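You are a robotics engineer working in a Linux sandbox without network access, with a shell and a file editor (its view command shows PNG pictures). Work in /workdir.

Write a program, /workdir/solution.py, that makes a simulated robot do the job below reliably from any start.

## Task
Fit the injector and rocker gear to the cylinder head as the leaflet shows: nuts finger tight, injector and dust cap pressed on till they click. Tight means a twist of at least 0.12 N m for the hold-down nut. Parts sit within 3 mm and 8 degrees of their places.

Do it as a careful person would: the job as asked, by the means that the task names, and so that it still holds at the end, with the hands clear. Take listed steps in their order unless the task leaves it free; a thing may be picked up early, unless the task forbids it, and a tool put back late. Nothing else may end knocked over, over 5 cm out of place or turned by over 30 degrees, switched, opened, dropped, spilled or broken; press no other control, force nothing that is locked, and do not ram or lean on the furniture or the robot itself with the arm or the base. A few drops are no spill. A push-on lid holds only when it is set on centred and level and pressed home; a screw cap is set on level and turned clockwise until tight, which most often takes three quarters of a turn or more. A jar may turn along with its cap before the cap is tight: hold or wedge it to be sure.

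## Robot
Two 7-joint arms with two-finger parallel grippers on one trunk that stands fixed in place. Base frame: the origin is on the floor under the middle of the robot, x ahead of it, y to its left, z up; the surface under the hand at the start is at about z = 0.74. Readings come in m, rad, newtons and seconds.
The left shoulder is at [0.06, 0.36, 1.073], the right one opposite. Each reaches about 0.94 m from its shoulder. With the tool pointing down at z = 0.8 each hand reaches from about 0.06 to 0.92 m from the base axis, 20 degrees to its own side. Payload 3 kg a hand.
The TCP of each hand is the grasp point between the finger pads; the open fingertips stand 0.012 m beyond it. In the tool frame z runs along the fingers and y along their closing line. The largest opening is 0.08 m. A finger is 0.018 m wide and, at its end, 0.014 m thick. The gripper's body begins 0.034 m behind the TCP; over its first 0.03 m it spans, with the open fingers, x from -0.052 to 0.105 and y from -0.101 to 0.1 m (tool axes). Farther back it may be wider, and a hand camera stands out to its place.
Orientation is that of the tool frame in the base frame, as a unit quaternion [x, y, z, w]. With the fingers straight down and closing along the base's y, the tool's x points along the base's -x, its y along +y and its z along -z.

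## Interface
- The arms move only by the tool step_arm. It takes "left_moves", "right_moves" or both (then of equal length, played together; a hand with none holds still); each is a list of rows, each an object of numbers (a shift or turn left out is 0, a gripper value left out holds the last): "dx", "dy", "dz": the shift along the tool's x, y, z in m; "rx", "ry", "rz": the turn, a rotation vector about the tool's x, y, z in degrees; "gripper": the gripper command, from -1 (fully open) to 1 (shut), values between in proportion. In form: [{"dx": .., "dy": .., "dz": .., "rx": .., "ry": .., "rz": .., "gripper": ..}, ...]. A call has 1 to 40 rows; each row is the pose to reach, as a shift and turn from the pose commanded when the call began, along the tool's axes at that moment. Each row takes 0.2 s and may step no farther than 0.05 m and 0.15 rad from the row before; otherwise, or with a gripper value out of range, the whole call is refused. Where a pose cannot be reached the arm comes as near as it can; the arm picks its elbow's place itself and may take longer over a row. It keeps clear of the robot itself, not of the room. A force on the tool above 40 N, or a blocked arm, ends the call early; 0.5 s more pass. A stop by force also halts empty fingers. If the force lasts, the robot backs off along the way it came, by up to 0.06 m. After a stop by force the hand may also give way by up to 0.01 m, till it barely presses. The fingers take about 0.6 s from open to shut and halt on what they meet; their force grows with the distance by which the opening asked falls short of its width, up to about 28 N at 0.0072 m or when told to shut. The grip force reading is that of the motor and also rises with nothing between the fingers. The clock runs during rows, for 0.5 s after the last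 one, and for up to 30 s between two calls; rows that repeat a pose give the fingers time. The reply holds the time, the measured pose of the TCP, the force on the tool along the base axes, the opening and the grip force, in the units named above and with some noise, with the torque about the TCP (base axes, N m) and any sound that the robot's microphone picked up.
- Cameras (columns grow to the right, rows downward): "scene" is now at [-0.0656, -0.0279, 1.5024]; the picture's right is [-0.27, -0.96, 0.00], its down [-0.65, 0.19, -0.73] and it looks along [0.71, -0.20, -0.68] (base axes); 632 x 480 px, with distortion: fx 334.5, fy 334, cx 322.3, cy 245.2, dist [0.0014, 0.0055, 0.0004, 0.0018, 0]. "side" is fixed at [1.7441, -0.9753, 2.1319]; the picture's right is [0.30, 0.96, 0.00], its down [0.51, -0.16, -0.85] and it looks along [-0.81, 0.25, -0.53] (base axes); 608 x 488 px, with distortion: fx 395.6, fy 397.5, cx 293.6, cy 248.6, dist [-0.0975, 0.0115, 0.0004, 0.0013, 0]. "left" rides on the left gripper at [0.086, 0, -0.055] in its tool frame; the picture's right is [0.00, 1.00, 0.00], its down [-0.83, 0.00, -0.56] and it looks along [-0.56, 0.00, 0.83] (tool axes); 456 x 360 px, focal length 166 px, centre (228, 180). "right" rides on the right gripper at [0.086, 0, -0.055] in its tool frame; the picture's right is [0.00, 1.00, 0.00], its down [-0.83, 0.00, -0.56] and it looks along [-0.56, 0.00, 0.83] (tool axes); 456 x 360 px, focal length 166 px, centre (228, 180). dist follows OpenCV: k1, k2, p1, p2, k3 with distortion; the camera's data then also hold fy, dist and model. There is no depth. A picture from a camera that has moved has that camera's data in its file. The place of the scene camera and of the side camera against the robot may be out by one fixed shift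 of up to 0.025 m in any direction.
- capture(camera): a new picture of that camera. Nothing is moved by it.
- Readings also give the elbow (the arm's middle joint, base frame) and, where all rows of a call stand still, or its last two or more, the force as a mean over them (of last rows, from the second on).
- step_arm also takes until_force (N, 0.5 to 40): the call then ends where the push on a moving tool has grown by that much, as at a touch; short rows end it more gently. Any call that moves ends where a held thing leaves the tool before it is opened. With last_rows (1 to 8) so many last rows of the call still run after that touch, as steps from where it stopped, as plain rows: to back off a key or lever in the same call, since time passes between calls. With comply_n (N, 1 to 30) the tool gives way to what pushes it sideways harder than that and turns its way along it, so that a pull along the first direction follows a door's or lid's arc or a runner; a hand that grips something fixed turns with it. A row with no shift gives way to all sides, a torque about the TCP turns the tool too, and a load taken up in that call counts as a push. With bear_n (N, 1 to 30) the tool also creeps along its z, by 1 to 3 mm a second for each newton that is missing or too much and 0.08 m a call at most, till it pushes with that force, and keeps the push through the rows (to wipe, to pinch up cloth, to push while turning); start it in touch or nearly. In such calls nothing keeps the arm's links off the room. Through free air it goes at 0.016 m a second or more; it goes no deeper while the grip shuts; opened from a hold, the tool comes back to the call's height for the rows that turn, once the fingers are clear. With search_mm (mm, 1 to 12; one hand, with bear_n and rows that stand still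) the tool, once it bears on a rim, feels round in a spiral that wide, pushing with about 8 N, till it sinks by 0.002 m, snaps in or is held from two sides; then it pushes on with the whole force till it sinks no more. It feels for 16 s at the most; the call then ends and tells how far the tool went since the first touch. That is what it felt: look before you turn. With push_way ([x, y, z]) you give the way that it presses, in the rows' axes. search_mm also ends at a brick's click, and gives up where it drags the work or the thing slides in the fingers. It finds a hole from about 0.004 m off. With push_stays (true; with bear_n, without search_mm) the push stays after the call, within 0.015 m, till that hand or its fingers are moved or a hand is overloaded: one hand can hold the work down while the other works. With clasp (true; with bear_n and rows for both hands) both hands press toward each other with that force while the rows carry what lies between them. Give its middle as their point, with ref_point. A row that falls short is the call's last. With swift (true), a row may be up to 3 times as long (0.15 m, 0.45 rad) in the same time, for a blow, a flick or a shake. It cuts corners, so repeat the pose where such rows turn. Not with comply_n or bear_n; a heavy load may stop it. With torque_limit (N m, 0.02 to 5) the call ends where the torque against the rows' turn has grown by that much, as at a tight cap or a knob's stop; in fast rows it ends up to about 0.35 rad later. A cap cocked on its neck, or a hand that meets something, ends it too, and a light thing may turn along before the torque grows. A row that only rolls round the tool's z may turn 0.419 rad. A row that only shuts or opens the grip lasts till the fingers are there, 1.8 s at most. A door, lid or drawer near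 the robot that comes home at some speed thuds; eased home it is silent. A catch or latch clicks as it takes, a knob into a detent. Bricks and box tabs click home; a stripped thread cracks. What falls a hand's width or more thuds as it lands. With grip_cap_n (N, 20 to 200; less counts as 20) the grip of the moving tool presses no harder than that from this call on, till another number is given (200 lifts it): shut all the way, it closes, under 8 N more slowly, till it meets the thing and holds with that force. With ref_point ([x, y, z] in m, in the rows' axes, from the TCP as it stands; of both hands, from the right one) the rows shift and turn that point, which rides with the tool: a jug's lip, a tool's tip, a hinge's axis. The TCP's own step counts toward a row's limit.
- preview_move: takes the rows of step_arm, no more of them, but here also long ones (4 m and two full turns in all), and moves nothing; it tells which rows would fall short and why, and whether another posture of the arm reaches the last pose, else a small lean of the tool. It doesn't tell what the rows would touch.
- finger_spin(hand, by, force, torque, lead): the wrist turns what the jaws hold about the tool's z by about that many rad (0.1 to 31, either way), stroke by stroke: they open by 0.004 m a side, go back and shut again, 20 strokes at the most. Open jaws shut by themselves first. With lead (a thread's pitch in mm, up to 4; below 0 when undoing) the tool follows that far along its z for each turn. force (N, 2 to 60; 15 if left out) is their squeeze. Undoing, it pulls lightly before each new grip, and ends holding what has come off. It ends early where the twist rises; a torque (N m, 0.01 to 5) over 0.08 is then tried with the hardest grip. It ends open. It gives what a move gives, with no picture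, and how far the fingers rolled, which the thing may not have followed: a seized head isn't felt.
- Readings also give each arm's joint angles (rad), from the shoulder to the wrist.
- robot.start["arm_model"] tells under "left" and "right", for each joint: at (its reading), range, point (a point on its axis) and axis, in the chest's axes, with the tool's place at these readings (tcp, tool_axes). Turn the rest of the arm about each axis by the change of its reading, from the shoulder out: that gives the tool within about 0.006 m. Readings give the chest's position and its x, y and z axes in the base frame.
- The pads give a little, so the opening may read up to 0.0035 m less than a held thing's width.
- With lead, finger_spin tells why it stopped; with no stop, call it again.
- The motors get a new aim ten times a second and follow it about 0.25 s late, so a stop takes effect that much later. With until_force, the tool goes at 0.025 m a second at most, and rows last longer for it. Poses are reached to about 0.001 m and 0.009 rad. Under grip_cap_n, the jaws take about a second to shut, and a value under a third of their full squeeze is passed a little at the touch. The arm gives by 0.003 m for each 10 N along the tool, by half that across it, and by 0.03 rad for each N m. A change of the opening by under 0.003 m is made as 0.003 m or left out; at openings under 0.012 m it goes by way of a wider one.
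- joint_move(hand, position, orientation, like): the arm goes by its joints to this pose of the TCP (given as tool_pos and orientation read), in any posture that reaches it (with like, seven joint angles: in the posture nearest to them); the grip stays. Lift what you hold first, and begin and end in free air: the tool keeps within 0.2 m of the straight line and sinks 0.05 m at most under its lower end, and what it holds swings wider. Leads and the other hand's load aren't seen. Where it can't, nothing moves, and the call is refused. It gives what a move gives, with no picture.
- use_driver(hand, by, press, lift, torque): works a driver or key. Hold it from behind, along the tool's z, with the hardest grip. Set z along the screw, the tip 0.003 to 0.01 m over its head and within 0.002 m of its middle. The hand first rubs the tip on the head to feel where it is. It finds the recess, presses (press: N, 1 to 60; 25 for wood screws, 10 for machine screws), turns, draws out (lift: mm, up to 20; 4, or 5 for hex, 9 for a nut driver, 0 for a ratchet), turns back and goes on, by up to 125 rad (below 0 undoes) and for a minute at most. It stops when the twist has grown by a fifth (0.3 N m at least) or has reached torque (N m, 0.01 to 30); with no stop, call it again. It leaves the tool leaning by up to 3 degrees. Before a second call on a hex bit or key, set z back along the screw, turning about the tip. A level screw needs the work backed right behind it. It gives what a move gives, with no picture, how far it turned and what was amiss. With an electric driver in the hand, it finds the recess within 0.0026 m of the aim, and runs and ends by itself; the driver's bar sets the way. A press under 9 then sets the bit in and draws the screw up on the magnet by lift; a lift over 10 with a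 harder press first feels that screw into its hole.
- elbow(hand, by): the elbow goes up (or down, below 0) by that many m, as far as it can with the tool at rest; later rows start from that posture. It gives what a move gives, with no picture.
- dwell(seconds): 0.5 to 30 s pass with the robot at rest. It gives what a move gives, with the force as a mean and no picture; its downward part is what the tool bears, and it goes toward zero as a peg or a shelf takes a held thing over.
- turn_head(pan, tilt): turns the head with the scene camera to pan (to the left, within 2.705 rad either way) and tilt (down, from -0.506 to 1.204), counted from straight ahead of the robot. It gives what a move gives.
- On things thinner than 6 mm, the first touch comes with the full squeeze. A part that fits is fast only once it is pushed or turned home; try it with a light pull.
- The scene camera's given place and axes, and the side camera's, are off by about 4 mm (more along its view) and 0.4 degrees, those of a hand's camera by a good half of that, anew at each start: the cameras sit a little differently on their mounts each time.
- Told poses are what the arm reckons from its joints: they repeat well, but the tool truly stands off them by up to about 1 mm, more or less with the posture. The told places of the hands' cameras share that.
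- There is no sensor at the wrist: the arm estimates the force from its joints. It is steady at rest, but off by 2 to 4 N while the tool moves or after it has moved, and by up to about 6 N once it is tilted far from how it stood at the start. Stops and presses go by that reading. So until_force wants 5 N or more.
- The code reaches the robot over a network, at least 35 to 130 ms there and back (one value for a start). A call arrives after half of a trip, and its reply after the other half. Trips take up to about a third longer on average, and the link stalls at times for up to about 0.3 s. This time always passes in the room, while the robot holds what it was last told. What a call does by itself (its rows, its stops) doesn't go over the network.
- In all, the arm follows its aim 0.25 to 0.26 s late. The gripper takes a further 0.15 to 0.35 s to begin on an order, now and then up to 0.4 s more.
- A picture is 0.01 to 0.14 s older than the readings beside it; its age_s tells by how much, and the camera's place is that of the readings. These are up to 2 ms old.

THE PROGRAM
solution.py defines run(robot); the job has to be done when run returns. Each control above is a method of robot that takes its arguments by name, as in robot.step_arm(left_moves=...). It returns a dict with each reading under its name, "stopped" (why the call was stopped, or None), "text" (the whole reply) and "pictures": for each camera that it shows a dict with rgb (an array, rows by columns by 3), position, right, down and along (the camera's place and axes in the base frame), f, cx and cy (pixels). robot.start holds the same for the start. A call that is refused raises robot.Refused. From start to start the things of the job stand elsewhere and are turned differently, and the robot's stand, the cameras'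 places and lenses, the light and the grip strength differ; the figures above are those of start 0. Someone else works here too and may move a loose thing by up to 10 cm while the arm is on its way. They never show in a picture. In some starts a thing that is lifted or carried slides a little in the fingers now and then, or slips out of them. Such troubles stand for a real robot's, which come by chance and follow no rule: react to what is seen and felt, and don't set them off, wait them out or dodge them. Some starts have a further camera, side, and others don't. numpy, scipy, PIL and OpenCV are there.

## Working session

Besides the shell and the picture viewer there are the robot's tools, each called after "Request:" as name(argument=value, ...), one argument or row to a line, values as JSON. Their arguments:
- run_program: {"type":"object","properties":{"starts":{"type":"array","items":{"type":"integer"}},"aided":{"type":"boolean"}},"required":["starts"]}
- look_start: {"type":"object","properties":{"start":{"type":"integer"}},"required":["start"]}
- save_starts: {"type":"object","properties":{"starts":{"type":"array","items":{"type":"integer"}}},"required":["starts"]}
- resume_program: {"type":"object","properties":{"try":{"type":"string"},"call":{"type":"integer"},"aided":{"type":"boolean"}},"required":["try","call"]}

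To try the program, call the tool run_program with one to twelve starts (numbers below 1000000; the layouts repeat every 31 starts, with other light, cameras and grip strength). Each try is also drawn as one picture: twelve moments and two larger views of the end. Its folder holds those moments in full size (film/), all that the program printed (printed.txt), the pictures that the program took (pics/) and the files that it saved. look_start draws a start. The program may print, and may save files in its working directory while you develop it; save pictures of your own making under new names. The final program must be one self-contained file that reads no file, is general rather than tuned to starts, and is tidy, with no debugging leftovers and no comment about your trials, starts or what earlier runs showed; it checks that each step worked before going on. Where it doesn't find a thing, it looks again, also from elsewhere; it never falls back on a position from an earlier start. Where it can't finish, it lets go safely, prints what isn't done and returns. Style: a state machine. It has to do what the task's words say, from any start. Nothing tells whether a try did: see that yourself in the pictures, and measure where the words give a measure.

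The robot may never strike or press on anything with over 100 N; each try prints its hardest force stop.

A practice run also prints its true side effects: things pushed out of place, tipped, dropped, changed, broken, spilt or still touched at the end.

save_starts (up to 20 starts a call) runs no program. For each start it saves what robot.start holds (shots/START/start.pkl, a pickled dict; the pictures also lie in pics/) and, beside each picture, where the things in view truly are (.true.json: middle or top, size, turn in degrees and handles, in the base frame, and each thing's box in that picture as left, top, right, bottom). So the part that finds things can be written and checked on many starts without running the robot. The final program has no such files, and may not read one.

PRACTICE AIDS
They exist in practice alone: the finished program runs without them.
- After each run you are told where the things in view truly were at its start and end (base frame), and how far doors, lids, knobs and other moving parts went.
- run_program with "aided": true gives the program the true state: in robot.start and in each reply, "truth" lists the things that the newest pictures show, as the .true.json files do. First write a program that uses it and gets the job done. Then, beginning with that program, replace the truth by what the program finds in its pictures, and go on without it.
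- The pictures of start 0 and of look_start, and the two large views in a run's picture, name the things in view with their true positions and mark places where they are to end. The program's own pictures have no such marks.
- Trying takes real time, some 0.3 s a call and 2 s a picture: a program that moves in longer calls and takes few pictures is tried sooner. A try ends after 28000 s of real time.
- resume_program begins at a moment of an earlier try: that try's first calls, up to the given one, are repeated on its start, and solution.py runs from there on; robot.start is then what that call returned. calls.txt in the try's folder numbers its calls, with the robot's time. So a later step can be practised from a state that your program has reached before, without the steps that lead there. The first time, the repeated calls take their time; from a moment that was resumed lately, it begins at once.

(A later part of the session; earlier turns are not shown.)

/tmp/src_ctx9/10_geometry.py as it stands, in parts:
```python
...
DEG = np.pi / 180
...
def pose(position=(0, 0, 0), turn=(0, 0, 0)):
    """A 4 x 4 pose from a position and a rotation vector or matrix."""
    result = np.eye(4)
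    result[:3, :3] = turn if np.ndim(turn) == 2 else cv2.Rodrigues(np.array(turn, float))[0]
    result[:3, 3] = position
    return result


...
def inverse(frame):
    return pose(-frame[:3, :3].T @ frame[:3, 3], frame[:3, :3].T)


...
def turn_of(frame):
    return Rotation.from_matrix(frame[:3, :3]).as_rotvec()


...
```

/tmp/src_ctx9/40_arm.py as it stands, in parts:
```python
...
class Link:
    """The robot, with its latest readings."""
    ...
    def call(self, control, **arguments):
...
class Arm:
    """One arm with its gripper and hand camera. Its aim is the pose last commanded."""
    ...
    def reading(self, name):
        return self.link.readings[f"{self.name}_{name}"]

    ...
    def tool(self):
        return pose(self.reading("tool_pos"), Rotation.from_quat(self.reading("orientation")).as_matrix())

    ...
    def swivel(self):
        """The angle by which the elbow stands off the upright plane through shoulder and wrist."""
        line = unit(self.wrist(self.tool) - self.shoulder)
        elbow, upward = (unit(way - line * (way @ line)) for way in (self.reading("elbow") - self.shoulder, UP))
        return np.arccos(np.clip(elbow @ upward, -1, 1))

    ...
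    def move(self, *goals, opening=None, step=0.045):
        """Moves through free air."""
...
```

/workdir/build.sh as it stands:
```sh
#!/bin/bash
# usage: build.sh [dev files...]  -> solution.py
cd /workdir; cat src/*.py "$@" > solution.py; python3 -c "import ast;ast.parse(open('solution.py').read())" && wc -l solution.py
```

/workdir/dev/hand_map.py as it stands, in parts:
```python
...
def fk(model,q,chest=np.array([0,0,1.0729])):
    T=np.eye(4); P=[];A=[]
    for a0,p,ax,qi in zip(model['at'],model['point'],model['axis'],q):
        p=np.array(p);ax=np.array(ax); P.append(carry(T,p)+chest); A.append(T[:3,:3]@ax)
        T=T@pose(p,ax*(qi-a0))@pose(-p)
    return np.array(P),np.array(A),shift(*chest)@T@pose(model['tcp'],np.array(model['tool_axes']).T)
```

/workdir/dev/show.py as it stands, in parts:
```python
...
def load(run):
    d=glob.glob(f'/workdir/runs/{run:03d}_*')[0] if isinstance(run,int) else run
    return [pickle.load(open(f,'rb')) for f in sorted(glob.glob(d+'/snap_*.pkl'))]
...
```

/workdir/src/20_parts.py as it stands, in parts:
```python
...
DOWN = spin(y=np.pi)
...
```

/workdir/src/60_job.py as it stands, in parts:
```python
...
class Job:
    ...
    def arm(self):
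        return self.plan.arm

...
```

Request:
run_program(
  starts=[161,205,207,209,210,211,214,215,216],
  aided=true,
)

```text
start 161: the program ran to its end; ended at 1927 s after 829 calls; force stops 2, the hardest at 40 N; side effects: none; picture: runs/026_start161/film.png
truly, at the start (base frame, m): injector clamp middle [0.597, 0.088, 0.754], turned 3.0 degrees; valve bridge middle [0.883, -0.474, 0.747], turned -19.0 degrees; long rocker arm middle [0.684, -0.366, 0.762], turned -2.0 degrees; valve bridge middle [0.598, -0.541, 0.747], turned 88.0 degrees; short rocker arm middle [0.483, -0.273, 0.755], turned -67.0 degrees; rocker pedestal middle [0.507, -0.377, 0.761], turned 131.0 degrees; new injector middle [0.69, 0.195, 0.831], turned -90.0 degrees; dust cap middle [0.842, -0.076, 0.748], turned 164.0 degrees; hold-down nut middle [0.501, 0.173, 0.747], turned -73.0 degrees; hold-down nut middle [0.647, 0.047, 0.754], turned 28.0 degrees; head kit board middle [0.64, 0.14, 0.788], turned -90.0 degrees; head kit board middle [0.733, -0.366, 0.749], turned -91.0 degrees
truly, at the end (base frame, m): injector clamp middle [0.609, -0.11, 0.888], turned -90.0 degrees; valve bridge middle [0.652, -0.144, 0.9], turned -90.0 degrees; long rocker arm middle [0.689, -0.076, 0.915], turned -90.0 degrees; valve bridge middle [0.627, -0.076, 0.9], turned 89.0 degrees; short rocker arm middle [0.702, -0.144, 0.915], turned -90.0 degrees; rocker pedestal middle [0.716, -0.109, 0.883], turned 90.0 degrees; new injector middle [0.64, -0.11, 0.859], turned -120.0 degrees; dust cap middle [0.64, -0.11, 0.934], turned 134.0 degrees; hold-down nut middle [0.574, -0.11, 0.9], turned -109.0 degrees; hold-down nut middle [0.716, -0.144, 0.93], turned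 -166.0 degrees; hold-down nut middle [0.716, -0.076, 0.93], turned 12.0 degrees
Setback: the short rocker is not in the fingers.

start 205: the program ran to its end; ended at 1155 s after 544 calls; force stops 0; side effects: ch nut2 is still touched; picture: runs/026_start205/film.png
truly, at the start (base frame, m): injector clamp middle [0.582, 0.313, 0.746], turned -51.0 degrees; valve bridge middle [0.697, -0.477, 0.755], turned 88.0 degrees; long rocker arm middle [0.631, -0.272, 0.764], turned 69.0 degrees; valve bridge middle [0.447, -0.482, 0.747], turned -88.0 degrees; short rocker arm middle [0.588, -0.58, 0.755], turned 92.0 degrees; rocker pedestal middle [0.556, -0.393, 0.769], turned -141.0 degrees; new injector middle [0.68, 0.179, 0.831], turned -96.0 degrees; dust cap middle [0.484, -0.057, 0.748], turned 177.0 degrees; hold-down nut middle [0.526, 0.157, 0.751], turned -86.0 degrees; hold-down nut middle [0.769, 0.101, 0.747], turned -14.0 degrees; hold-down nut middle [0.529, -0.114, 0.747], turned 94.0 degrees; head kit board middle [0.645, -0.375, 0.749], turned -90.0 degrees; head kit board middle [0.625, 0.129, 0.788], turned -96.0 degrees
truly, at the end (base frame, m): injector clamp middle [0.609, -0.11, 0.888], turned -90.0 degrees; valve bridge middle [0.629, -0.076, 0.9], turned 90.0 degrees; long rocker arm middle [0.689, -0.075, 0.915], turned -90.0 degrees; valve bridge middle [0.652, -0.144, 0.9], turned -90.0 degrees; short rocker arm middle [0.702, -0.145, 0.915], turned -90.0 degrees; rocker pedestal middle [0.716, -0.111, 0.883], turned -89.0 degrees; new injector middle [0.64, -0.11, 0.859], turned -120.0 degrees; dust cap middle [0.484, -0.057, 0.748], turned 177.0 degrees; hold-down nut middle [0.716, -0.076, 0.93],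 turned 128.0 degrees; hold-down nut middle [0.574, -0.11, 0.9], turned -51.0 degrees; hold-down nut middle [0.36, 0.52, 1.125], turned -90.0 degrees
Setback: joint_move was refused: it found no way there; nothing moved.
Setback: joint_move was refused: it found no way there; nothing moved.
Setback: joint_move was refused: it found no way there; nothing moved.
Setback: joint_move was refused: it found no way there; nothing moved.
Setback: joint_move was refused: it found no way there; nothing moved.
Setback: joint_move was refused: it found no way there; nothing moved.
Setback: joint_move was refused: it found no way there; nothing moved.
Setback: joint_move was refused: it found no way there; nothing moved.
Setback: joint_move was refused: it found no way there; nothing moved.
Setback: joint_move was refused: it found no way there; nothing moved.
Setback: joint_move was refused: it found no way there; nothing moved.
Setback: joint_move was refused: it found no way there; nothing moved.
Setback: joint_move was refused: it found no way there; nothing moved.
Setback: joint_move was refused: it found no way there; nothing moved.
Setback: joint_move was refused: it found no way there; nothing moved.
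Setback: joint_move was refused: it found no way there; nothing moved.
Not done: right rocker nut, dust cap

start 207: the program ran to its end; ended at 654 s after 370 calls; force stops 4, the hardest at 40 N; side effects: ch injector is still touched; picture: runs/026_start207/film.png
truly, at the start (base frame, m): injector clamp middle [0.581, 0.207, 0.754], turned -139.0 degrees; valve bridge middle [0.503, -0.514, 0.747], turned -149.0 degrees; long rocker arm middle [0.77, -0.325, 0.762], turned -147.0 degrees; valve bridge middle [0.731, -0.566, 0.752], turned 2.0 degrees; short rocker arm middle [0.525, -0.191, 0.755], turned 167.0 degrees; rocker pedestal middle [0.525, -0.397, 0.761], turned -63.0 degrees; new injector middle [0.712, 0.158, 0.831], turned -102.0 degrees; dust cap middle [0.68, -0.002, 0.749], turned -12.0 degrees; hold-down nut middle [0.576, 0.021, 0.751], turned -90.0 degrees; hold-down nut middle [0.659, -0.035, 0.747], turned 107.0 degrees; hold-down nut middle [0.795, 0.231, 0.747], turned -33.0 degrees; head kit board middle [0.652, 0.114, 0.788], turned -102.0 degrees
truly, at the end (base frame, m): injector clamp middle [0.459, -0.051, 0.746], turned 66.0 degrees; valve bridge middle [0.503, -0.514, 0.747], turned -149.0 degrees; long rocker arm middle [0.77, -0.325, 0.762], turned -147.0 degrees; valve bridge middle [0.731, -0.566, 0.752], turned 2.0 degrees; short rocker arm middle [0.525, -0.191, 0.755], turned 167.0 degrees; rocker pedestal middle [0.525, -0.397, 0.761], turned -63.0 degrees; new injector middle [0.76, 0.056, 0.993], turned 93.0 degrees; dust cap middle [0.674, -0.003, 0.749], turned -13.0 degrees; hold-down nut middle [0.58, 0.029, 0.747], turned -103.0 degrees; hold-down nut middle [0.659, -0.035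, 0.747], turned 107.0 degrees; hold-down nut middle [0.795, 0.231, 0.747], turned -33.0 degrees; head kit board middle [0.744, 0.047, 0.798], turned -169.0 degrees; leaflet middle [0.961, 0.161, 0.873], turned -81.0 degrees
Setback: the injector does not go on.
Setback: the injector did not click.
Setback: the injector did not click.
Setback: the injector did not click.
Setback: the injector did not click.
Setback: the injector did not click.
Setback: the injector did not click.
Setback: the injector did not click.
Setback: the injector did not click.
Setback: the injector did not click.
Setback: the injector did not click.
Setback: the injector did not click.
Setback: the injector did not click.
Setback: the right arm did not get there (it fell short).
Setback: the right arm did not get there (it fell short).
Setback: the right arm did not get there (it fell short).
Not done: injector, clamp, clamp nut, left bridge, right bridge, pedestal, long rocker, short rocker, left rocker nut, right rocker nut, dust cap

start 209: the program ran to its end; ended at 1487 s after 637 calls; force stops 0; side effects: none; picture: runs/026_start209/film.png
truly, at the start (base frame, m): injector clamp middle [0.595, 0.237, 0.746], turned -133.0 degrees; valve bridge middle [0.767, -0.449, 0.755], turned 135.0 degrees; long rocker arm middle [0.828, -0.27, 0.754], turned -47.0 degrees; valve bridge middle [0.837, -0.55, 0.751], turned -125.0 degrees; short rocker arm middle [0.499, -0.343, 0.755], turned -133.0 degrees; rocker pedestal middle [0.698, -0.584, 0.767], turned -68.0 degrees; new injector middle [0.69, 0.145, 0.831], turned -90.0 degrees; dust cap middle [0.532, 0.099, 0.749], turned 73.0 degrees; hold-down nut middle [0.701, 0.241, 0.747], turned 119.0 degrees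; hold-down nut middle [0.444, -0.043, 0.747], turned 162.0 degrees; hold-down nut middle [0.731, 0.103, 0.754], turned -121.0 degrees; head kit board middle [0.64, 0.09, 0.788], turned -90.0 degrees; head kit board middle [0.697, -0.442, 0.749], turned -79.0 degrees; leaflet middle [0.928, 0.195, 0.873], turned -93.0 degrees
truly, at the end (base frame, m): injector clamp middle [0.609, -0.16, 0.888], turned -90.0 degrees; valve bridge middle [0.627, -0.126, 0.9], turned 90.0 degrees; long rocker arm middle [0.689, -0.126, 0.915], turned -90.0 degrees; valve bridge middle [0.652, -0.194, 0.9], turned 90.0 degrees; short rocker arm middle [0.701, -0.195, 0.915], turned -90.0 degrees; rocker pedestal middle [0.716, -0.16, 0.883], turned -90.0 degrees; new injector middle [0.64, -0.16, 0.859], turned -120.0 degrees; dust cap middle [0.64, -0.16, 0.934], turned -66.0 degrees; hold-down nut middle [0.716, -0.126, 0.93], turned 73.0 degrees; hold-down nut middle [0.574, -0.16, 0.9], turned 73.0 degrees; hold-down nut middle [0.716, -0.194, 0.93], turned -164.0 degrees

start 210: the program ran to its end; ended at 1404 s after 526 calls; force stops 0; side effects: none; picture: runs/026_start210/film.png
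truly, at the start (base frame, m): injector clamp middle [0.665, 0.013, 0.754], turned -64.0 degrees; valve bridge middle [0.771, -0.339, 0.747], turned -22.0 degrees; long rocker arm middle [0.448, -0.274, 0.754], turned -65.0 degrees; valve bridge middle [0.422, -0.462, 0.747], turned -87.0 degrees; short rocker arm middle [0.453, -0.383, 0.755], turned -73.0 degrees; rocker pedestal middle [0.495, -0.574, 0.761], turned 104.0 degrees; new injector middle [0.619, 0.145, 0.831], turned -81.0 degrees; dust cap middle [0.494, 0.045, 0.755], turned 50.0 degrees; hold-down nut middle [0.491, -0.102, 0.747], turned 144.0 degrees; hold-down nut middle [0.491, -0.164, 0.747], turned -161.0 degrees; hold-down nut middle [0.57, 0.27, 0.747], turned -115.0 degrees; head kit board middle [0.645, -0.425, 0.749], turned -90.0 degrees; head kit board middle [0.578, 0.083, 0.788], turned -81.0 degrees; leaflet middle [0.868, 0.198, 0.873], turned -82.0 degrees
truly, at the end (base frame, m): injector clamp middle [0.609, -0.16, 0.888], turned -91.0 degrees; valve bridge middle [0.652, -0.194, 0.9], turned 90.0 degrees; long rocker arm middle [0.69, -0.126, 0.915], turned -90.0 degrees; valve bridge middle [0.628, -0.126, 0.9], turned -91.0 degrees; short rocker arm middle [0.702, -0.193, 0.915], turned -90.0 degrees; rocker pedestal middle [0.716, -0.159, 0.883], turned 90.0 degrees; new injector middle [0.64, -0.16, 0.859], turned -105.0 degrees; dust cap middle [0.64, -0.16, 0.934], turned 17.0 degrees; hold-down nut middle [0.716, -0.194, 0.93], turned -166.0 degrees; hold-down nut middle [0.716, -0.126, 0.93], turned -108.0 degrees; hold-down nut middle [0.574, -0.16, 0.9], turned 131.0 degrees
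Setback: the left arm did not get there (stopped in row 5 (left hand): the held thing left the tool; the commanded pose is now the measured one).

start 211: the program ran to its end; ended at 1341 s after 519 calls; force stops 0; side effects: none; picture: runs/026_start211/film.png
truly, at the start (base frame, m): injector clamp middle [0.641, 0.121, 0.754], turned 149.0 degrees; valve bridge middle [0.731, -0.284, 0.755], turned -100.0 degrees; long rocker arm middle [0.811, -0.386, 0.76], turned 77.0 degrees; valve bridge middle [0.547, -0.325, 0.747], turned -3.0 degrees; short rocker arm middle [0.865, -0.48, 0.755], turned 63.0 degrees; rocker pedestal middle [0.622, -0.484, 0.769], turned 15.0 degrees; new injector middle [0.74, 0.226, 0.831], turned -95.0 degrees; dust cap middle [0.723, 0.076, 0.755], turned 146.0 degrees; hold-down nut middle [0.491, 0.004, 0.747], turned 144.0 degrees; hold-down nut middle [0.442, -0.006, 0.747], turned 104.0 degrees; hold-down nut middle [0.724, 0.268, 0.754], turned 121.0 degrees; head kit board middle [0.686, 0.175, 0.788], turned -95.0 degrees; head kit board middle [0.713, -0.401, 0.749], turned -114.0 degrees
truly, at the end (base frame, m): injector clamp middle [0.609, -0.11, 0.888], turned -91.0 degrees; valve bridge middle [0.652, -0.144, 0.9], turned -90.0 degrees; long rocker arm middle [0.69, -0.075, 0.915], turned -90.0 degrees; valve bridge middle [0.627, -0.076, 0.9], turned -90.0 degrees; short rocker arm middle [0.702, -0.144, 0.915], turned -90.0 degrees; rocker pedestal middle [0.716, -0.11, 0.883], turned 89.0 degrees; new injector middle [0.64, -0.11, 0.859], turned -135.0 degrees; dust cap middle [0.64, -0.11, 0.934], turned 125.0 degrees; hold-down nut middle [0.716, -0.076, 0.93], turned 13.0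 degrees; hold-down nut middle [0.574, -0.11, 0.9], turned 14.0 degrees; hold-down nut middle [0.716, -0.144, 0.93], turned 10.0 degrees

start 214: the program ran to its end; ended at 1500 s after 610 calls; force stops 0; side effects: none; picture: runs/026_start214/film.png
truly, at the start (base frame, m): injector clamp middle [0.523, 0.181, 0.746], turned -80.0 degrees; valve bridge middle [0.739, -0.532, 0.747], turned -124.0 degrees; long rocker arm middle [0.641, -0.275, 0.76], turned -147.0 degrees; valve bridge middle [0.81, -0.355, 0.755], turned 100.0 degrees; short rocker arm middle [0.555, -0.125, 0.755], turned -167.0 degrees; rocker pedestal middle [0.552, -0.473, 0.761], turned -31.0 degrees; new injector middle [0.756, 0.22, 0.831], turned -89.0 degrees; dust cap middle [0.605, 0.321, 0.748], turned 54.0 degrees; hold-down nut middle [0.718, 0.15, 0.754], turned 50.0 degrees; hold-down nut middle [0.544, 0.031, 0.747], turned -177.0 degrees; hold-down nut middle [0.62, 0.174, 0.754], turned -125.0 degrees; head kit board middle [0.707, 0.165, 0.788], turned -89.0 degrees
truly, at the end (base frame, m): injector clamp middle [0.659, -0.06, 0.888], turned -90.0 degrees; valve bridge middle [0.702, -0.094, 0.9], turned -91.0 degrees; long rocker arm middle [0.74, -0.025, 0.915], turned -90.0 degrees; valve bridge middle [0.677, -0.026, 0.9], turned 89.0 degrees; short rocker arm middle [0.751, -0.094, 0.915], turned -88.0 degrees; rocker pedestal middle [0.766, -0.06, 0.883], turned 89.0 degrees; new injector middle [0.69, -0.06, 0.859], turned -105.0 degrees; dust cap middle [0.69, -0.06, 0.934], turned 24.0 degrees; hold-down nut middle [0.766, -0.094, 0.93], turned -110.0 degrees; hold-down nut middle [0.766, -0.026, 0.93], turned -106.0 degrees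; hold-down nut middle [0.624, -0.06, 0.9], turned -168.0 degrees
Setback: the clamp does not lie as it did.

start 215: the program ran to its end; ended at 2219 s after 1024 calls; force stops 0; side effects: none; picture: runs/026_start215/film.png
truly, at the start (base frame, m): injector clamp middle [0.616, 0.294, 0.746], turned 112.0 degrees; valve bridge middle [0.778, -0.513, 0.753], turned -51.0 degrees; long rocker arm middle [0.457, -0.095, 0.754], turned 30.0 degrees; valve bridge middle [0.477, -0.276, 0.747], turned 166.0 degrees; short rocker arm middle [0.85, -0.462, 0.761], turned 71.0 degrees; rocker pedestal middle [0.889, -0.336, 0.767], turned -124.0 degrees; new injector middle [0.726, 0.181, 0.831], turned -95.0 degrees; dust cap middle [0.703, 0.106, 0.755], turned -87.0 degrees; hold-down nut middle [0.571, 0.057, 0.754], turned 147.0 degrees; hold-down nut middle [0.78, 0.202, 0.751], turned 129.0 degrees; hold-down nut middle [0.5, 0.244, 0.747], turned 149.0 degrees; head kit board middle [0.671, 0.13, 0.788], turned -95.0 degrees; leaflet middle [0.918, 0.191, 0.873], turned -90.0 degrees; head kit board middle [0.759, -0.381, 0.749], turned -105.0 degrees
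truly, at the end (base frame, m): injector clamp middle [0.609, -0.11, 0.888], turned -90.0 degrees; valve bridge middle [0.652, -0.144, 0.9], turned -89.0 degrees; long rocker arm middle [0.689, -0.076, 0.915], turned -90.0 degrees; valve bridge middle [0.627, -0.076, 0.9], turned 89.0 degrees; short rocker arm middle [0.702, -0.143, 0.915], turned -90.0 degrees; rocker pedestal middle [0.716, -0.11, 0.883], turned 90.0 degrees; new injector middle [0.64, -0.11, 0.859], turned -120.0 degrees; dust cap middle [0.64, -0.11, 0.934], turned -106.0 degrees; hold-down nut middle [0.716, -0.076, 0.93], turned 140.0 degrees; hold-down nut middle [0.716, -0.144, 0.93], turned -49.0 degrees; hold-down nut middle [0.574, -0.11, 0.9], turned -168.0 degrees
Setback: the nut does not lie as it did.
Setback: the right arm did not get there (stopped in row 7 (right hand): the held thing left the tool; the commanded pose is now the measured one).
Setback: the right arm did not get there (stopped in row 19 (right hand): the held thing left the tool; the commanded pose is now the measured one).
Setback: the right arm did not get there (stopped in row 16 (right hand): the held thing left the tool; the commanded pose is now the measured one).

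start 216: the program ran to its end; ended at 1338 s after 522 calls; force stops 0; side effects: none; picture: runs/026_start216/film.png
truly, at the start (base frame, m): injector clamp middle [0.652, 0.057, 0.754], turned -173.0 degrees; valve bridge middle [0.728, -0.397, 0.755], turned -77.0 degrees; long rocker arm middle [0.439, -0.208, 0.754], turned -156.0 degrees; valve bridge middle [0.415, -0.331, 0.747], turned -121.0 degrees; short rocker arm middle [0.598, -0.392, 0.763], turned -95.0 degrees; rocker pedestal middle [0.676, -0.582, 0.761], turned -65.0 degrees; new injector middle [0.69, 0.195, 0.831], turned -90.0 degrees; dust cap middle [0.758, 0.101, 0.748], turned 169.0 degrees; hold-down nut middle [0.485, 0.122, 0.747], turned 135.0 degrees; hold-down nut middle [0.498, 0.167, 0.747], turned -18.0 degrees; hold-down nut middle [0.504, 0.008, 0.747], turned -27.0 degrees; head kit board middle [0.64, 0.14, 0.788], turned -90.0 degrees
truly, at the end (base frame, m): injector clamp middle [0.609, -0.11, 0.888], turned -91.0 degrees; valve bridge middle [0.627, -0.076, 0.9], turned -90.0 degrees; long rocker arm middle [0.69, -0.076, 0.915], turned -90.0 degrees; valve bridge middle [0.652, -0.144, 0.9], turned -91.0 degrees; short rocker arm middle [0.702, -0.144, 0.915], turned -90.0 degrees; rocker pedestal middle [0.716, -0.109, 0.883], turned -90.0 degrees; new injector middle [0.64, -0.11, 0.859], turned -120.0 degrees; dust cap middle [0.64, -0.11, 0.934], turned 95.0 degrees; hold-down nut middle [0.574, -0.11, 0.9], turned 72.0 degrees; hold-down nut middle [0.716, -0.076, 0.93], turned -46.0 degrees; hold-down nut middle [0.716, -0.144, 0.93], turned 13.0 degrees
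```

```bash
cd /workdir; sed -n 18,75p runs/026_start207/log.txt | cut -c1-260
```

```text
== choose [injector] #135 t=260 cpu=69 mb=220 pic 40
== inspect [injector] #135 t=260 cpu=76 mb=220 pic 40 plan right cost 4.0 pitch 0 x 0 depth 3.2 open 34 seat True lean 10
  #138 t=280 step_a r n=1  pos=[666.9 188.1 989.7] F=[0.6, -1.6, 2.6] w=33.5 g=0.1  
  follow d=1.1 injector v[40, 41] sup 0.68 moved [ 1.3 -0.4 -0.8][0.3 0.4 0. ] at [711.7 157.5 750.9] lean 0 err [ 0.2 -0.9 -1.1] true tilt 0 yaw -102.0
== pick [injector] #143 t=283 cpu=76 mb=220 pic 42
  #145 t=287 step_a r n=12 {'until_force': 12} pos=[711.4 156.3 884.4] F=[-2.0, -1.3, 1.9] w=33.5 g=0.2  
  #146 t=288 step_a r n=1  pos=[710.9 155.6 884.8] F=[1.5, 3.4, 3.4] w=21.3 g=41.1  
  see_held injector v[42] sup 0.52  change [-5.9 -0.3  0.1][ 0.   2.5 -0. ] err [ 1.4 -1.7  1. ] true tilt 10 yaw -101.0
== align [injector] #149 t=292 cpu=77 mb=220 pic 43
  see_held injector v[43] sup 0.18  change [ 1.3  0.7 -0. ][ 0.1 -0.5 -0. ] err [-23.2 -39.4 -18.7] true tilt 51 yaw -178.0
  see_head head v[43] sup 0.74 moved [0.2 0.  0.2][-0.  0.  0.] at [ 690.4 -160.7  739.7] lean 0 
  see_held injector v[44] sup 0.22 SLID change [-7.1  0.3 -4. ][ 0.1  3.5 -0. ] err [-24.1 -41.6 -22.5] true tilt 51 yaw -178.0
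  see_head head v[44] sup 0.74 moved [-0.1 -0.1  0.1][-0.  0. -0.] at [ 690.2 -160.8  739.7] lean 0 
  see_held injector v[45] sup 0.25 SLID change [-12.5   3.8  -3.3][ 1.6  5.  -0.1] err [-27.1 -43.3 -27.2] true tilt 52 yaw -178.0
  see_head head v[45] sup 0.72 moved [ 0.2 -0.2  0.2][-0.  0.  0.] at [ 690.4 -160.9  739.8] lean 0 
  see_held injector v[46] sup 0.24  change [1.3 0.7 0. ][ 0.  -0.5 -0.1] err [-23.3 -38.4 -27.2] true tilt 52 yaw -178.0
  see_head head v[46] sup 0.71 moved [ 0.5 -0.2 -0. ][-0. -0. -0.] at [ 690.8 -160.9  739.5] lean 0 
== insert [injector] #168 t=309 cpu=78 mb=220 pic 47 held [ 23.3   5.5 139.7][   0.6 -170.1    2.7]
  #169 t=311 step_a r n=18 {'until_force': 9} pos=[ 692.5 -162.1  990.3] F=[-0.8, 0.8, -1.7] w=19.2 g=40.8 h=69.0 stopped in row 7 (right hand): touch
  #170 t=312 step_a r n=14 {'until_force': 9} pos=[ 691.9 -161.8  988.2] F=[-0.8, 0.1, -2.3] w=19.2 g=41.0 h=66.9 stopped in row 3 (right hand): touch
  #171 t=318 step_a r n=3 {'bear_n': 10, 'search_mm': 3} pos=[ 693.5 -162.5  983.4] F=[-1.0, -0.6, -1.8] w=19.2 g=40.7 h=62.2 the right tool went since the first touch: [0.0021, 0.0004, -0.0047] | stopped in row 3 (right hand): it sank and bears again, or is h
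  #172 t=319 step_a r n=13 {'until_force': 9} pos=[ 694.4 -163.4  982.9] F=[-0.6, -2.3, -2.1] w=19.2 g=41.2 h=61.7 stopped in row 3 (right hand): touch
  #173 t=320 step_a r n=13 {'until_force': 9} pos=[ 694.2 -163.   982.8] F=[0.2, -1.5, -2.8] w=19.2 g=40.8 h=61.6 stopped in row 3 (right hand): touch
  #174 t=337 step_a r n=3 {'bear_n': 10, 'search_mm': 5} pos=[ 689.2 -162.3  983. ] F=[2.4, -3.6, 3.8] w=19.2 g=41.3 h=61.9 the right tool went since the first touch: [-0.0047, 0.001, 0.0001]
  #175 t=338 step_a r n=13 {'until_force': 9} pos=[ 688.9 -162.7  982.1] F=[0.5, -2.2, 0.3] w=19.2 g=41.1 h=61.0 stopped in row 4 (right hand): touch
  #176 t=340 step_a r n=13 {'until_force': 9} pos=[ 688.2 -162.3  983. ] F=[1.1, -1.5, 0.6] w=19.2 g=41.5 h=61.9 stopped in row 3 (right hand): touch
  EXC Setback('the injector does not go on')
== recover [injector] #176 t=340 cpu=78 mb=220 pic 47
== align [injector] #176 t=340 cpu=78 mb=220 pic 47
  see_held injector v[47] sup 0.26  change [2.5 0.5 0.1][-0.  -1.   0.1] err [-23.7 -37.1 -26.9] true tilt 51 yaw -177.0
  see_head head v[47] sup 0.72 moved [ 0.1 -0.   0.1][-0. -0.  0.] at [ 690.4 -160.7  739.7] lean 0 
  see_held injector v[48] sup 0.22  change [0.6 0.8 0.1][ 0.3 -0.1 -0.6] err [-23.9 -37.3 -25.8] true tilt 50 yaw -177.0
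  see_head head v[48] sup 0.71 moved [ 0.2 -0.2  0.1][-0.  0.  0.] at [ 690.5 -160.9  739.6] lean 0 
== insert [injector] #185 t=348 cpu=78 mb=220 pic 49 held [ 20.2   6.7 140. ][   1.4 -171.2    3.1]
  #186 t=352 step_a r n=18 {'until_force': 9} pos=[ 691.2 -162.7  939.8] F=[0.6, -0.8, -0.1] w=19.2 g=40.9 h=18.6 stopped in row 17 (right hand): touch
  #187 t=353 step_a r n=4 {'until_force': 9} pos=[ 691.3 -162.5  939.9] F=[0.5, -0.1, 0.1] w=19.2 g=40.8 h=18.7 stopped in row 3 (right hand): touch
  #188 t=364 step_a r n=3 {'bear_n': 10, 'search_mm': 3} pos=[ 689.8 -169.7  933. ] F=[-0.5, 0.0, 0.2] w=19.2 g=40.5 h=12.0 the right tool went since the first touch: [-0.0016, -0.0072, -0.007] | stopped in row 3 (right hand): it sank and bears again, or is he
  #189 t=365 step_a r n=3 {'until_force': 9} pos=[ 690.7 -170.7  932.1] F=[1.2, -1.3, 1.0] w=19.2 g=40.8 h=11.1 stopped in row 3 (right hand): touch
  #190 t=366 step_a r n=3 {'until_force': 9} pos=[ 690.7 -170.7  932.1] F=[0.2, -1.6, 1.1] w=19.2 g=41.0 h=11.1 stopped in row 3 (right hand): touch
  #191 t=371 step_a r n=3 {'bear_n': 10, 'search_mm': 5} pos=[ 695.  -173.1  920.6] F=[-0.1, -4.0, 0.2] w=19.2 g=41.4 h=1.0 the right tool went since the first touch: [0.0048, -0.0027, -0.0111] | stopped in row 3 (right hand): it sank and bears again, or is he
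  #192 t=372 step_a r n=1 {'until_force': 9} pos=[ 695.2 -173.   920.5] F=[-0.9, -2.9, 0.6] w=19.2 g=41.7 h=1.0 
== press [injector] #192 t=372 cpu=78 mb=220 pic 49
  #193 t=375 step_a r n=15 {'bear_n': 30} pos=[ 699.6 -177.5  900.2] F=[-0.8, -8.2, 26.5] w=19.2 g=41.3 h=-19.3 
  #194 t=379 step_a r n=15 {'bear_n': 30} pos=[ 699.6 -177.5  900.2] F=[-0.9, -7.9, 26.4] w=19.2 g=40.8 h=-19.3 
  EXC Setback('the injector did not click')
== recover [injector] #194 t=379 cpu=78 mb=220 pic 49
== align [injector] #194 t=379 cpu=78 mb=220 pic 49
  see_held injector v[49] sup 0.22  change [3.8 0.6 0.1][ 0.1 -1.6  0. ] err [-25.5 -41.8 -33.5] true tilt 61 yaw 178.0
  see_head head v[49] sup 0.73 moved [ 0.2 -0.2  0.2][-0.  0. -0.] at [ 690.4 -160.9  739.7] lean 0 
  see_held injector v[50] sup 0.25 SLID change [12.3  3.5 -3. ][ 1.5 -5.2  0.2] err [-25.  -36.4 -35.9] true tilt 59 yaw 179.0
  see_head head v[50] sup 0.72 moved [ 0.2 -0.1  0.2][-0.  0.  0.] at [ 690.5 -160.8  739.7] lean 0 
  see_held injector v[51] sup 0.25  change [-3.1 -0.1  0. ][ 0.1  1.  -0.1] err [-26.8 -41.5 -31.7] true tilt 54 yaw -177.0
  see_head head v[51] sup 0.75 moved [ 0.2 -0.1  0. ][-0.  0.  0.] at [ 690.5 -160.8  739.6] lean 0 
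  see_held injector v[52] sup 0.27  change [3.8 0.2 0.1][ 0.1 -1.6  0. ] err [-25.1 -39.5 -32.8] true tilt 55 yaw -177.0
  see_head head v[52] sup 0.75 moved [ 0.4 -0.1  0.2][-0.  0.  0.] at [ 690.6 -160.9  739.7] lean 0 
== insert [injector] #209 t=392 cpu=79 mb=220 pic 53 held [  3.9  10.8 144.9][   1.5 -178.4    5.8]
  #210 t=396 step_a r n=18 {'until_force': 9} pos=[ 692.4 -161.6  938.7] F=[-1.8, -2.8, 0.8] w=19.2 g=41.3 h=13.6 stopped in row 18 (right hand): touch
  #211 t=397 step_a r n=3 {'until_force': 9} pos=[ 692.6 -161.1  938.7] F=[-0.2, -1.3, 0.9] w=19.2 g=41.1 h=13.6 stopped in row 3 (right hand): touch
```

```bash
cd /workdir; grep -n "REFUSED" runs/026_start205/all.txt | head -1; n=$(grep -n "REFUSED" runs/026_start205/all.txt | head -1 | cut -d: -f1); sed -n "$((n-32)),$((n+8))p" runs/026_start205/all.txt | cut -c1-250
```

```text
446:  REFUSED joint_move joint_move was refused: it found no way there; nothing moved
    #469 t=1025.4 r n=5 last=[-0.1, 0.5, 0.2, -0.2, -0.5, 31.8, 0] pos=[715.1 -75.7 940.4] F=[1.7, 1.6, -1.8] w=24.6 q=[0.225, 0.656, 0.236, 1.475, -0.168, 1.031, -0.546]
  #470 t=1049 finger r n=0 {'by': 12, 'torque': 0.2} pos=[716.2 -75.8 939.8] F=[2.6, -0.6, -0.1] w=27.6 g=0.0  fingers rolled: 1.92 | strokes: 4 | stopped: the twist at the wrist rose to the torque asked for
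== release [left rocker nut] #470 t=1049 cpu=136 mb=224 pic 106
  #471 t=1050 step_a r n=1  pos=[716.2 -75.8 939.8] F=[2.7, -0.6, -0.3] w=24.4 g=0.1  
    #472 t=1051.1 r n=3 last=[-0.1, -0.0, -31.7, 0.0, -0.0, -0.0, 0] pos=[716.2 -75.9 971.8] F=[2.0, 0.0, -2.0] w=24.4 q=[0.422, 0.609, -0.017, 1.449, 0.01, 1.082, 0.86]
== check [left rocker nut] #472 t=1051 cpu=136 mb=224 pic 106
  see_head head v[106] sup 0.67 moved [ 0.1 -0.  -0.2][-0.  0. -0.] at [ 640.1 -109.9  739.9] lean 0 
  check nut v[106] sup 0.40 moved [ 0.2  0.1 -1.5][ 0.2  0.1 -1.2] at [716.1 -75.5 922.4] lean 0 err [ 0.1  0.5 -1.3] true tilt 0 yaw 128.0
== choose [right rocker nut] #474 t=1052 cpu=137 mb=224 pic 107
== inspect [right rocker nut] #474 t=1052 cpu=180 mb=224 pic 107 plan left cost 19.5 pitch 45 x 0 depth -1.0 open 80 seat False lean 45
    #475 t=1086.4 r n=17 last=[123.9, -555.6, -169.0, -0.0, 0.1, -26.1, 0] pos=[ 359.6 -520.4 1139.5] F=[2.2, 0.2, -2.8] w=24.4 q=[0.023, -0.77, -0.405, 2.525, -0.284, 1.351, -0.211]
    #476 elbow right sw=2
    #477 t=1093.3 l n=20 last=[-55.2, -406.4, 211.9, -26.8, -17.8, 106.8, -1.0] pos=[413.4 114.  927.1] F=[0.8, 0.1, 2.2] w=80.0 q=[-0.389, -0.316, 1.065, 2.829, -0.335, 0.115, -0.88]
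    #478 t=1096.4 l n=13 last=[-256.4, 51.2, 142.1, -10.5, 15.3, 68.4, -1.0] pos=[ 446.5 -143.1  780.3] F=[0.7, -0.1, 1.1] w=80.0 q=[-1.368, -0.941, 2.311, 2.019, -0.681, 0.182, -1.173]
    #479 elbow left sw=7
    #480 t=1098.9 l n=1 last=[3.6, 0.1, 1.6, -0.3, 0.1, -0.2, 0] pos=[ 450.  -142.7  781.7] F=[-0.4, 0.3, 0.6] w=80.0 q=[-1.861, -0.717, 2.822, 1.937, -1.346, 0.487, -0.81]
    #483 t=1102.1 l n=7 last=[50.0, -0.0, 50.0, 0.0, 0.0, -0.0, -1.0] pos=[ 520.8 -141.   782.9] F=[1.6, 0.3, 2.1] w=80.0 q=[-1.71, -0.895, 2.512, 1.833, -1.0, 0.251, -1.063]
    #484 elbow left sw=11
  follow d=0.5 nut v[107, 108] sup 0.53 moved [-0.  -0.  -0.1][-0.  -0.   0.3] at [ 528.9 -113.6  739.9] lean 0 err [-0.1  0.4 -0.8] true tilt 0 yaw 94.0
== pick [right rocker nut] #486 t=1104 cpu=180 mb=224 pic 109
    #487 t=1105.7 l n=2 last=[1.3, 0.2, 1.3, 3.1, 0.0, -3.1, 0] pos=[ 522.8 -140.7  781.5] F=[1.1, -0.1, 0.7] w=80.0 q=[-1.892, -0.829, 2.733, 1.791, -1.143, 0.431, -0.983]
  #488 t=1107 step_a l n=5 {'until_force': 12} pos=[ 522.6 -141.4  758.6] F=[0.4, -0.6, 2.0] w=80.0 g=0.1  
  #489 t=1109 step_a l n=1  pos=[ 522.5 -141.4  758.7] F=[-0.2, -0.7, 2.4] w=13.9 g=36.2  
    #490 t=1110.1 l n=3 last=[21.2, 0.0, -21.2, -0.0, 0.0, -0.0, 0] pos=[ 522.4 -140.3  788.1] F=[2.3, -0.5, -0.6] w=13.9 q=[-1.731, -0.871, 2.55, 1.826, -0.941, 0.333, -1.087]
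  see_held nut v[109] sup 0.43  change [-0.9  0.4  0.7][ 0.  -0.3  0. ] err [-0.5 -0.2  0.2] true tilt 1 yaw 96.0
== set_down [right rocker nut] #492 t=1111 cpu=181 mb=224 pic 110
    #493 t=1116.0 l n=20 last=[115.7, -400.4, -190.6, 24.0, -19.0, -101.0, 0] pos=[ 428.6  252.6 1002.7] F=[0.4, -1.9, 0.5] w=13.9 q=[-1.937, 0.845, 2.201, 2.8, -1.094, 0.915, -0.162]
    #494 elbow left sw=14
    #495 t=1118.2 l n=1 last=[-0.6, -2.0, -2.7, 0.0, 0.4, -0.3, 0] pos=[ 425.5  251.4 1004.7] F=[0.8, -0.2, 0.7] w=13.9 q=[-2.375, 0.606, 2.63, 2.848, -0.702, 0.651, -0.41]
    #496 t=1121.6 l n=14 last=[265.4, 69.9, -139.9, 12.9, 14.6, -70.0, 0] pos=[ 359.8  520.  1141.3] F=[0.3, -0.8, 0.7] w=13.9 q=[-2.475, 1.122, 2.358, 2.468, -0.691, 1.634, 0.209]
    #497 elbow left sw=35
    #498 t=1123.7 l n=1 last=[0.0, 0.0, 0.0, 0.0, 0.0, 0.0, 0] pos=[ 359.7  520.  1141.2] F=[0.7, -0.1, 0.9] w=13.9 q=[-2.833, 0.88, 2.539, 2.505, -0.457, 1.44, -0.038]
  REFUSED joint_move joint_move was refused: it found no way there; nothing moved
  EXC Setback('joint_move was refused: it found no way there; nothing moved')
== recover [right rocker nut] #498 t=1124 cpu=181 mb=224 pic 110
== set_down [right rocker nut] #498 t=1124 cpu=181 mb=224 pic 110
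    #499 t=1125.0 l n=3 last=[0.0, 0.0, 0.0, 0.0, 0.0, 0.0, 0] pos=[ 359.7  520.  1141.2] F=[0.4, -0.1, 1.0] w=13.9 q=[-2.833, 0.88, 2.539, 2.505, -0.457, 1.44, -0.038]
    #500 t=1125.8 l n=1 last=[0.0, 0.0, 0.0, 0.0, 0.0, 0.0, 0] pos=[ 359.7  520.  1141.2] F=[0.4, -0.1, 1.1] w=13.9 q=[-2.833, 0.88, 2.539, 2.505, -0.457, 1.44, -0.038]
  REFUSED joint_move joint_move was refused: it found no way there; nothing moved
  EXC Setback('joint_move was refused: it found no way there; nothing moved')
== recover [right rocker nut] #500 t=1126 cpu=181 mb=224 pic 110
```

View /workdir/runs/026_start207/film.png

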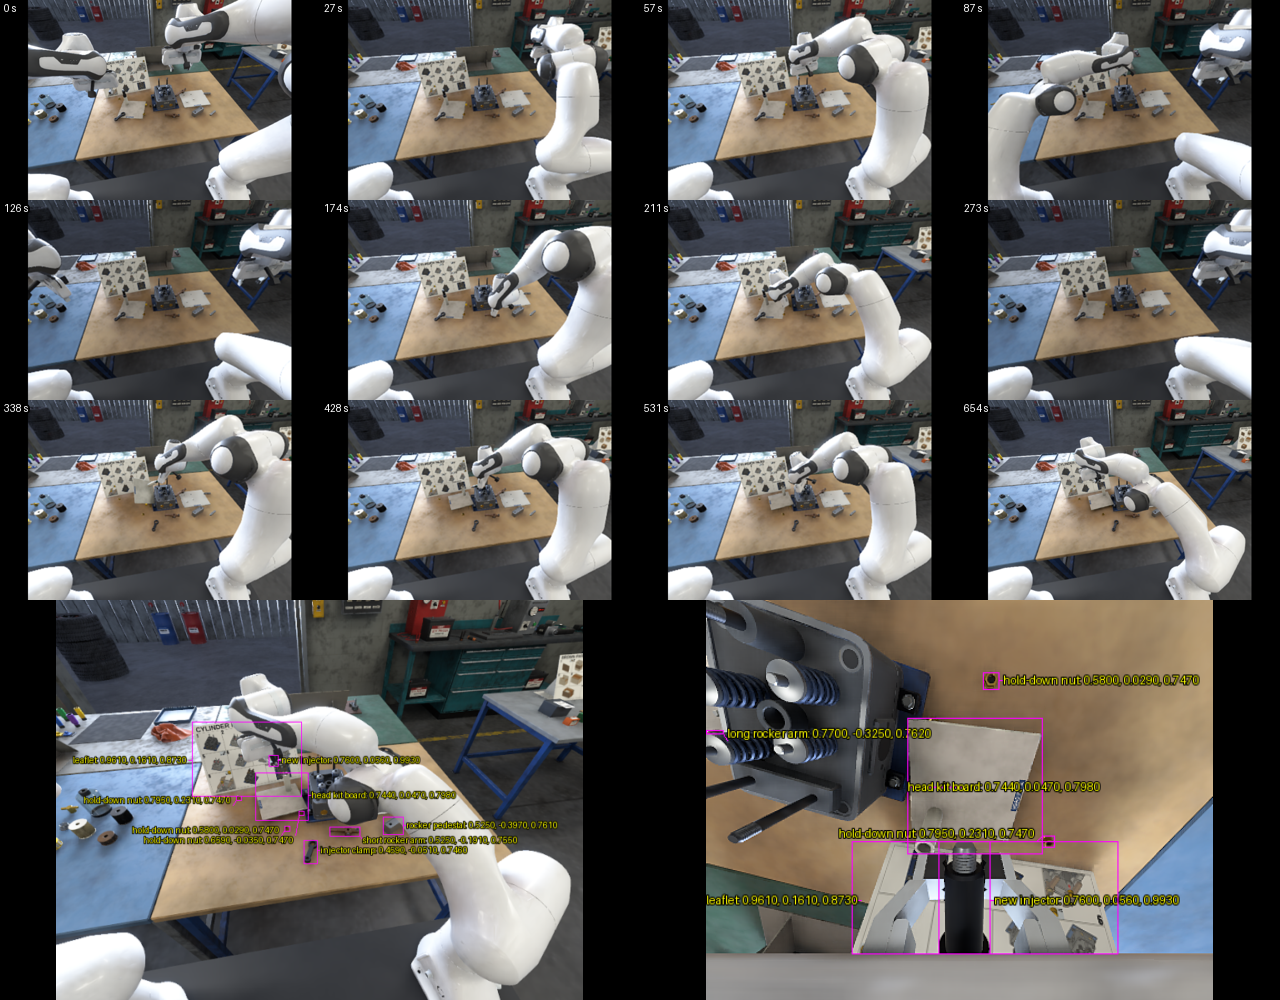

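```bash
cd /workdir; grep -h "joint_" runs/02[2-6]*/all.txt -B1 | grep -v REFUSED | grep -B1 "joint_ [lr]" | cut -c1-200 | head -20; cat > dev/x_unwind.py <<'E'

def run(robot):
    link = Link(robot); arm = Arm(link, 'left')
    def show(t): print(t, np.round(arm.tool[:3,3],3), arm.reading('joint angles'), arm.opening)
    def jm(p, like):
        try: link.call('joint_move', hand='left', position=list(p), orientation=[0,1,0,0], like=like); arm.aim = arm.tool; show('ok'); return True
        except Setback as e: print('refused', p, e)
    show('start')
    far = (0.5, 0.6, 1.2)
    arm.move(pose(far) @ DOWN); show('far')
    if not jm(far, [0.3, 0, 0, 1.9, 0, 1.2, 0]): jm(arm.rest[:3,3].tolist(), [-0.5, -0.5, 0, 2.5, 0, 1, 0])
    arm.move(arm.rest); show('rest')
E
./build.sh dev/x_unwind.py; grep -n "^498\|^ *498" runs/026_start205/calls.txt | cut -c1-150
```

```text
    #479 t=1116.0 r n=1 last=[0.0, 0.0, 0.0, 0.0, 0.0, 0.0, 0] pos=[ 360.3 -519.5 1140.8] F=[0.4, -2.0, 0.5] w=24.4 q=[2.283, 0.735, -2.845, 2.529, 0.201, 1.33, -0.686]
  #480 t=1122 joint_ r n=0 {'position': [0.36, -0.52, 1.1400000000000001], 'orientation': [0, 1, 0, 0], 'like': [-0.5, -0.5, 0, 2.5, 0, 1, 0]} pos=[ 359.9 -520.  1140.3] F=[0.0, -1.0, -0.1] w=24.4 g=0
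--
    #800 t=1608.1 r n=1 last=[0.0, 0.0, 0.0, 0.0, 0.0, 0.0, 0] pos=[ 361.1 -520.1 1140.6] F=[0.9, 1.6, -1.9] w=32.8 q=[-0.719, -0.709, 0.185, 2.529, 0.124, 1.314, -0.606]
  #801 t=1610 joint_ r n=0 {'position': [0.36, -0.52, 1.1400000000000001], 'orientation': [0, 1, 0, 0], 'like': [-0.5, -0.5, 0, 2.5, 0, 1, 0]} pos=[ 360.8 -520.5 1140.4] F=[0.3, 2.2, -2.0] w=32.8 g=36
2119 solution.py
498:498 1123.7 s step_arm
```

Request:
resume_program(
  try="026_start205",
  call=498,
)

```text
start 205: the program ran to its end; ended at 1127 s after 4 calls; force stops 0; side effects: ch nut2 is still touched; picture: runs/027_start205/film.png
truly, at the start (base frame, m): injector clamp middle [0.582, 0.313, 0.746], turned -51.0 degrees; valve bridge middle [0.697, -0.477, 0.755], turned 88.0 degrees; long rocker arm middle [0.631, -0.272, 0.764], turned 69.0 degrees; valve bridge middle [0.447, -0.482, 0.747], turned -88.0 degrees; short rocker arm middle [0.588, -0.58, 0.755], turned 92.0 degrees; rocker pedestal middle [0.556, -0.393, 0.769], turned -141.0 degrees; new injector middle [0.68, 0.179, 0.831], turned -96.0 degrees; dust cap middle [0.484, -0.057, 0.748], turned 177.0 degrees; hold-down nut middle [0.526, 0.157, 0.751], turned -86.0 degrees; hold-down nut middle [0.769, 0.101, 0.747], turned -14.0 degrees; hold-down nut middle [0.529, -0.114, 0.747], turned 94.0 degrees; head kit board middle [0.645, -0.375, 0.749], turned -90.0 degrees; head kit board middle [0.625, 0.129, 0.788], turned -96.0 degrees
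truly, at the end (base frame, m): injector clamp middle [0.609, -0.11, 0.888], turned -90.0 degrees; valve bridge middle [0.629, -0.076, 0.9], turned 90.0 degrees; long rocker arm middle [0.689, -0.075, 0.915], turned -90.0 degrees; valve bridge middle [0.652, -0.144, 0.9], turned -90.0 degrees; short rocker arm middle [0.702, -0.145, 0.915], turned -90.0 degrees; rocker pedestal middle [0.716, -0.111, 0.883], turned -89.0 degrees; new injector middle [0.64, -0.11, 0.859], turned -120.0 degrees; dust cap middle [0.484, -0.057, 0.748], turned 177.0 degrees; hold-down nut middle [0.716, -0.076, 0.93], turned 128.0 degrees; hold-down nut middle [0.574, -0.11, 0.9], turned -51.0 degrees; hold-down nut middle [0.361, 0.52, 1.124], turned -89.0 degrees
start [0.36  0.52  1.141] [-2.833, 0.88, 2.539, 2.505, -0.457, 1.44, -0.038] 0.0139
far [0.499 0.601 1.201] [-2.238, 0.583, 2.04, 1.925, -0.515, 1.515, -0.08] 0.0139
refused (0.5, 0.6, 1.2) joint_move was refused: it found no way there; nothing moved
refused [0.36, 0.52, 1.1400000000000001] joint_move was refused: it found no way there; nothing moved
rest [0.36 0.52 1.14] [-2.519, 1.094, 2.372, 2.48, -0.668, 1.597, 0.188] 0.0139
```

```bash
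cd /workdir; grep -h "joint_ [lr]" runs/0*/all.txt -B1 -A1 | grep -o "q=\[.*\]\|joint_ [lr]" | paste - - - | head -20; cat > /tmp/t8.py <<'E'
exec(open('/workdir/dev/hand_map.py').read())
S=pickle.load(open('/workdir/shots/19/start.pkl','rb')); M=S['arm_model']
print({k:M['left'][k] for k in ('range',)})
from scipy.optimize import least_squares
def ik(m,T,like):
    def f(q):
        F=fk(m,q)[2]; return np.r_[(F[:3,3]-T[:3,3])*100,turn_of(F@inverse(T))*30,(q-like)*0.1]
    return least_squares(f,like).x
for h,q0 in (('right',[2.283,0.735,-2.845,2.529,0.201,1.33,-0.686]),('left',[-2.833,0.88,2.539,2.505,-0.457,1.44,-0.038]),('left',[-2.238,0.583,2.04,1.925,-0.515,1.515,-0.08])):
    q0=np.array(q0); T=fk(M[h],q0)[2]; q1=ik(M[h],T,np.array([-0.5,-0.5,0,2.5,0,1,0.]))
    P=np.array([fk(M[h],q0+(q1-q0)*t)[2][:3,3] for t in np.linspace(0,1,21)]); print(h,q1,np.linalg.norm(P-T[:3,3],axis=1).max(),(P[:,2]-T[2,3]).min(),(P[:,2]-T[2,3]).max())
E
python3 /tmp/t8.py
```

```text
q=[2.108, 0.78, -2.717, 2.529, 0.316, 1.354, -0.798] off=[ 0.6  0.4 -1.2]	joint_ r	q=[-0.225, -0.716, -0.209, 2.534, -0.145, 1.314, -0.347] off=[ 0.6  0.5 -0.5]
q=[-2.796, 0.894, 2.519, 2.505, -0.483, 1.449, -0.014]	joint_ l	q=[0.127, 0.346, 0.206, 2.316, -1.147, 0.199, 1.408]
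q=[2.283, 0.735, -2.845, 2.529, 0.201, 1.33, -0.686]	joint_ r	q=[0.578, 0.398, 0.284, 2.271, -0.225, 0.508, -0.572]
q=[-0.719, -0.709, 0.185, 2.529, 0.124, 1.314, -0.606]	joint_ r	q=[0.272, 0.545, 0.113, 1.497, -0.056, 1.101, -1.18]
{'range': [[-2.86234, 2.86234], [-1.72788, 1.72788], [-2.86234, 2.86234], [0.10472, 3.03687], [-2.86234, 2.86234], [-0.57596, 3.12414], [-3.64774, 2.07694]]}
right [-0.39 -0.7  -0.08  2.53 -0.06  1.31 -0.44] 0.23666545157197558 -0.2336569747314099 0.0
left [-0.39 -0.7  -0.08  2.53 -0.06  1.31 -0.44] 0.24263948894712017 -0.23855672714353182 0.0
left [-0.46 -0.19 -0.04  1.95 -0.01  1.38 -0.49] 0.15556879188045875 -0.15249358090859588 0.0
```

```bash
cd /workdir; cat > dev/x_unwind.py <<'E'

def run(robot):
    link = Link(robot); arm = Arm(link, 'left')
    def show(t): print(t, np.round(arm.tool[:3,3],3), arm.reading('joint angles'), round(arm.swivel()/DEG))
    def jm(p, like):
        try: link.call('joint_move', hand='left', position=list(p), orientation=[0,1,0,0], like=like); arm.aim = arm.tool; show('ok'); return True
        except Setback as e: print('refused', p, e)
    show('start')
    for far in [(0.45, 0.58, 1.25), (0.5, 0.6, 1.25), (0.55, 0.62, 1.25), (0.5, 0.6, 1.3)]:
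        arm.move(pose(far) @ DOWN); link.call('elbow', hand='left', by=0.4); show('far')
    jm(far, [0.3, 0, 0, 1.9, 0, 1.2, 0]) or jm(arm.rest[:3,3].tolist(), [-0.5, -0.5, 0, 2.5, 0, 1, 0])
    arm.move(arm.rest); show('rest')
E
./build.sh dev/x_unwind.py
```

```text
2119 solution.py
```

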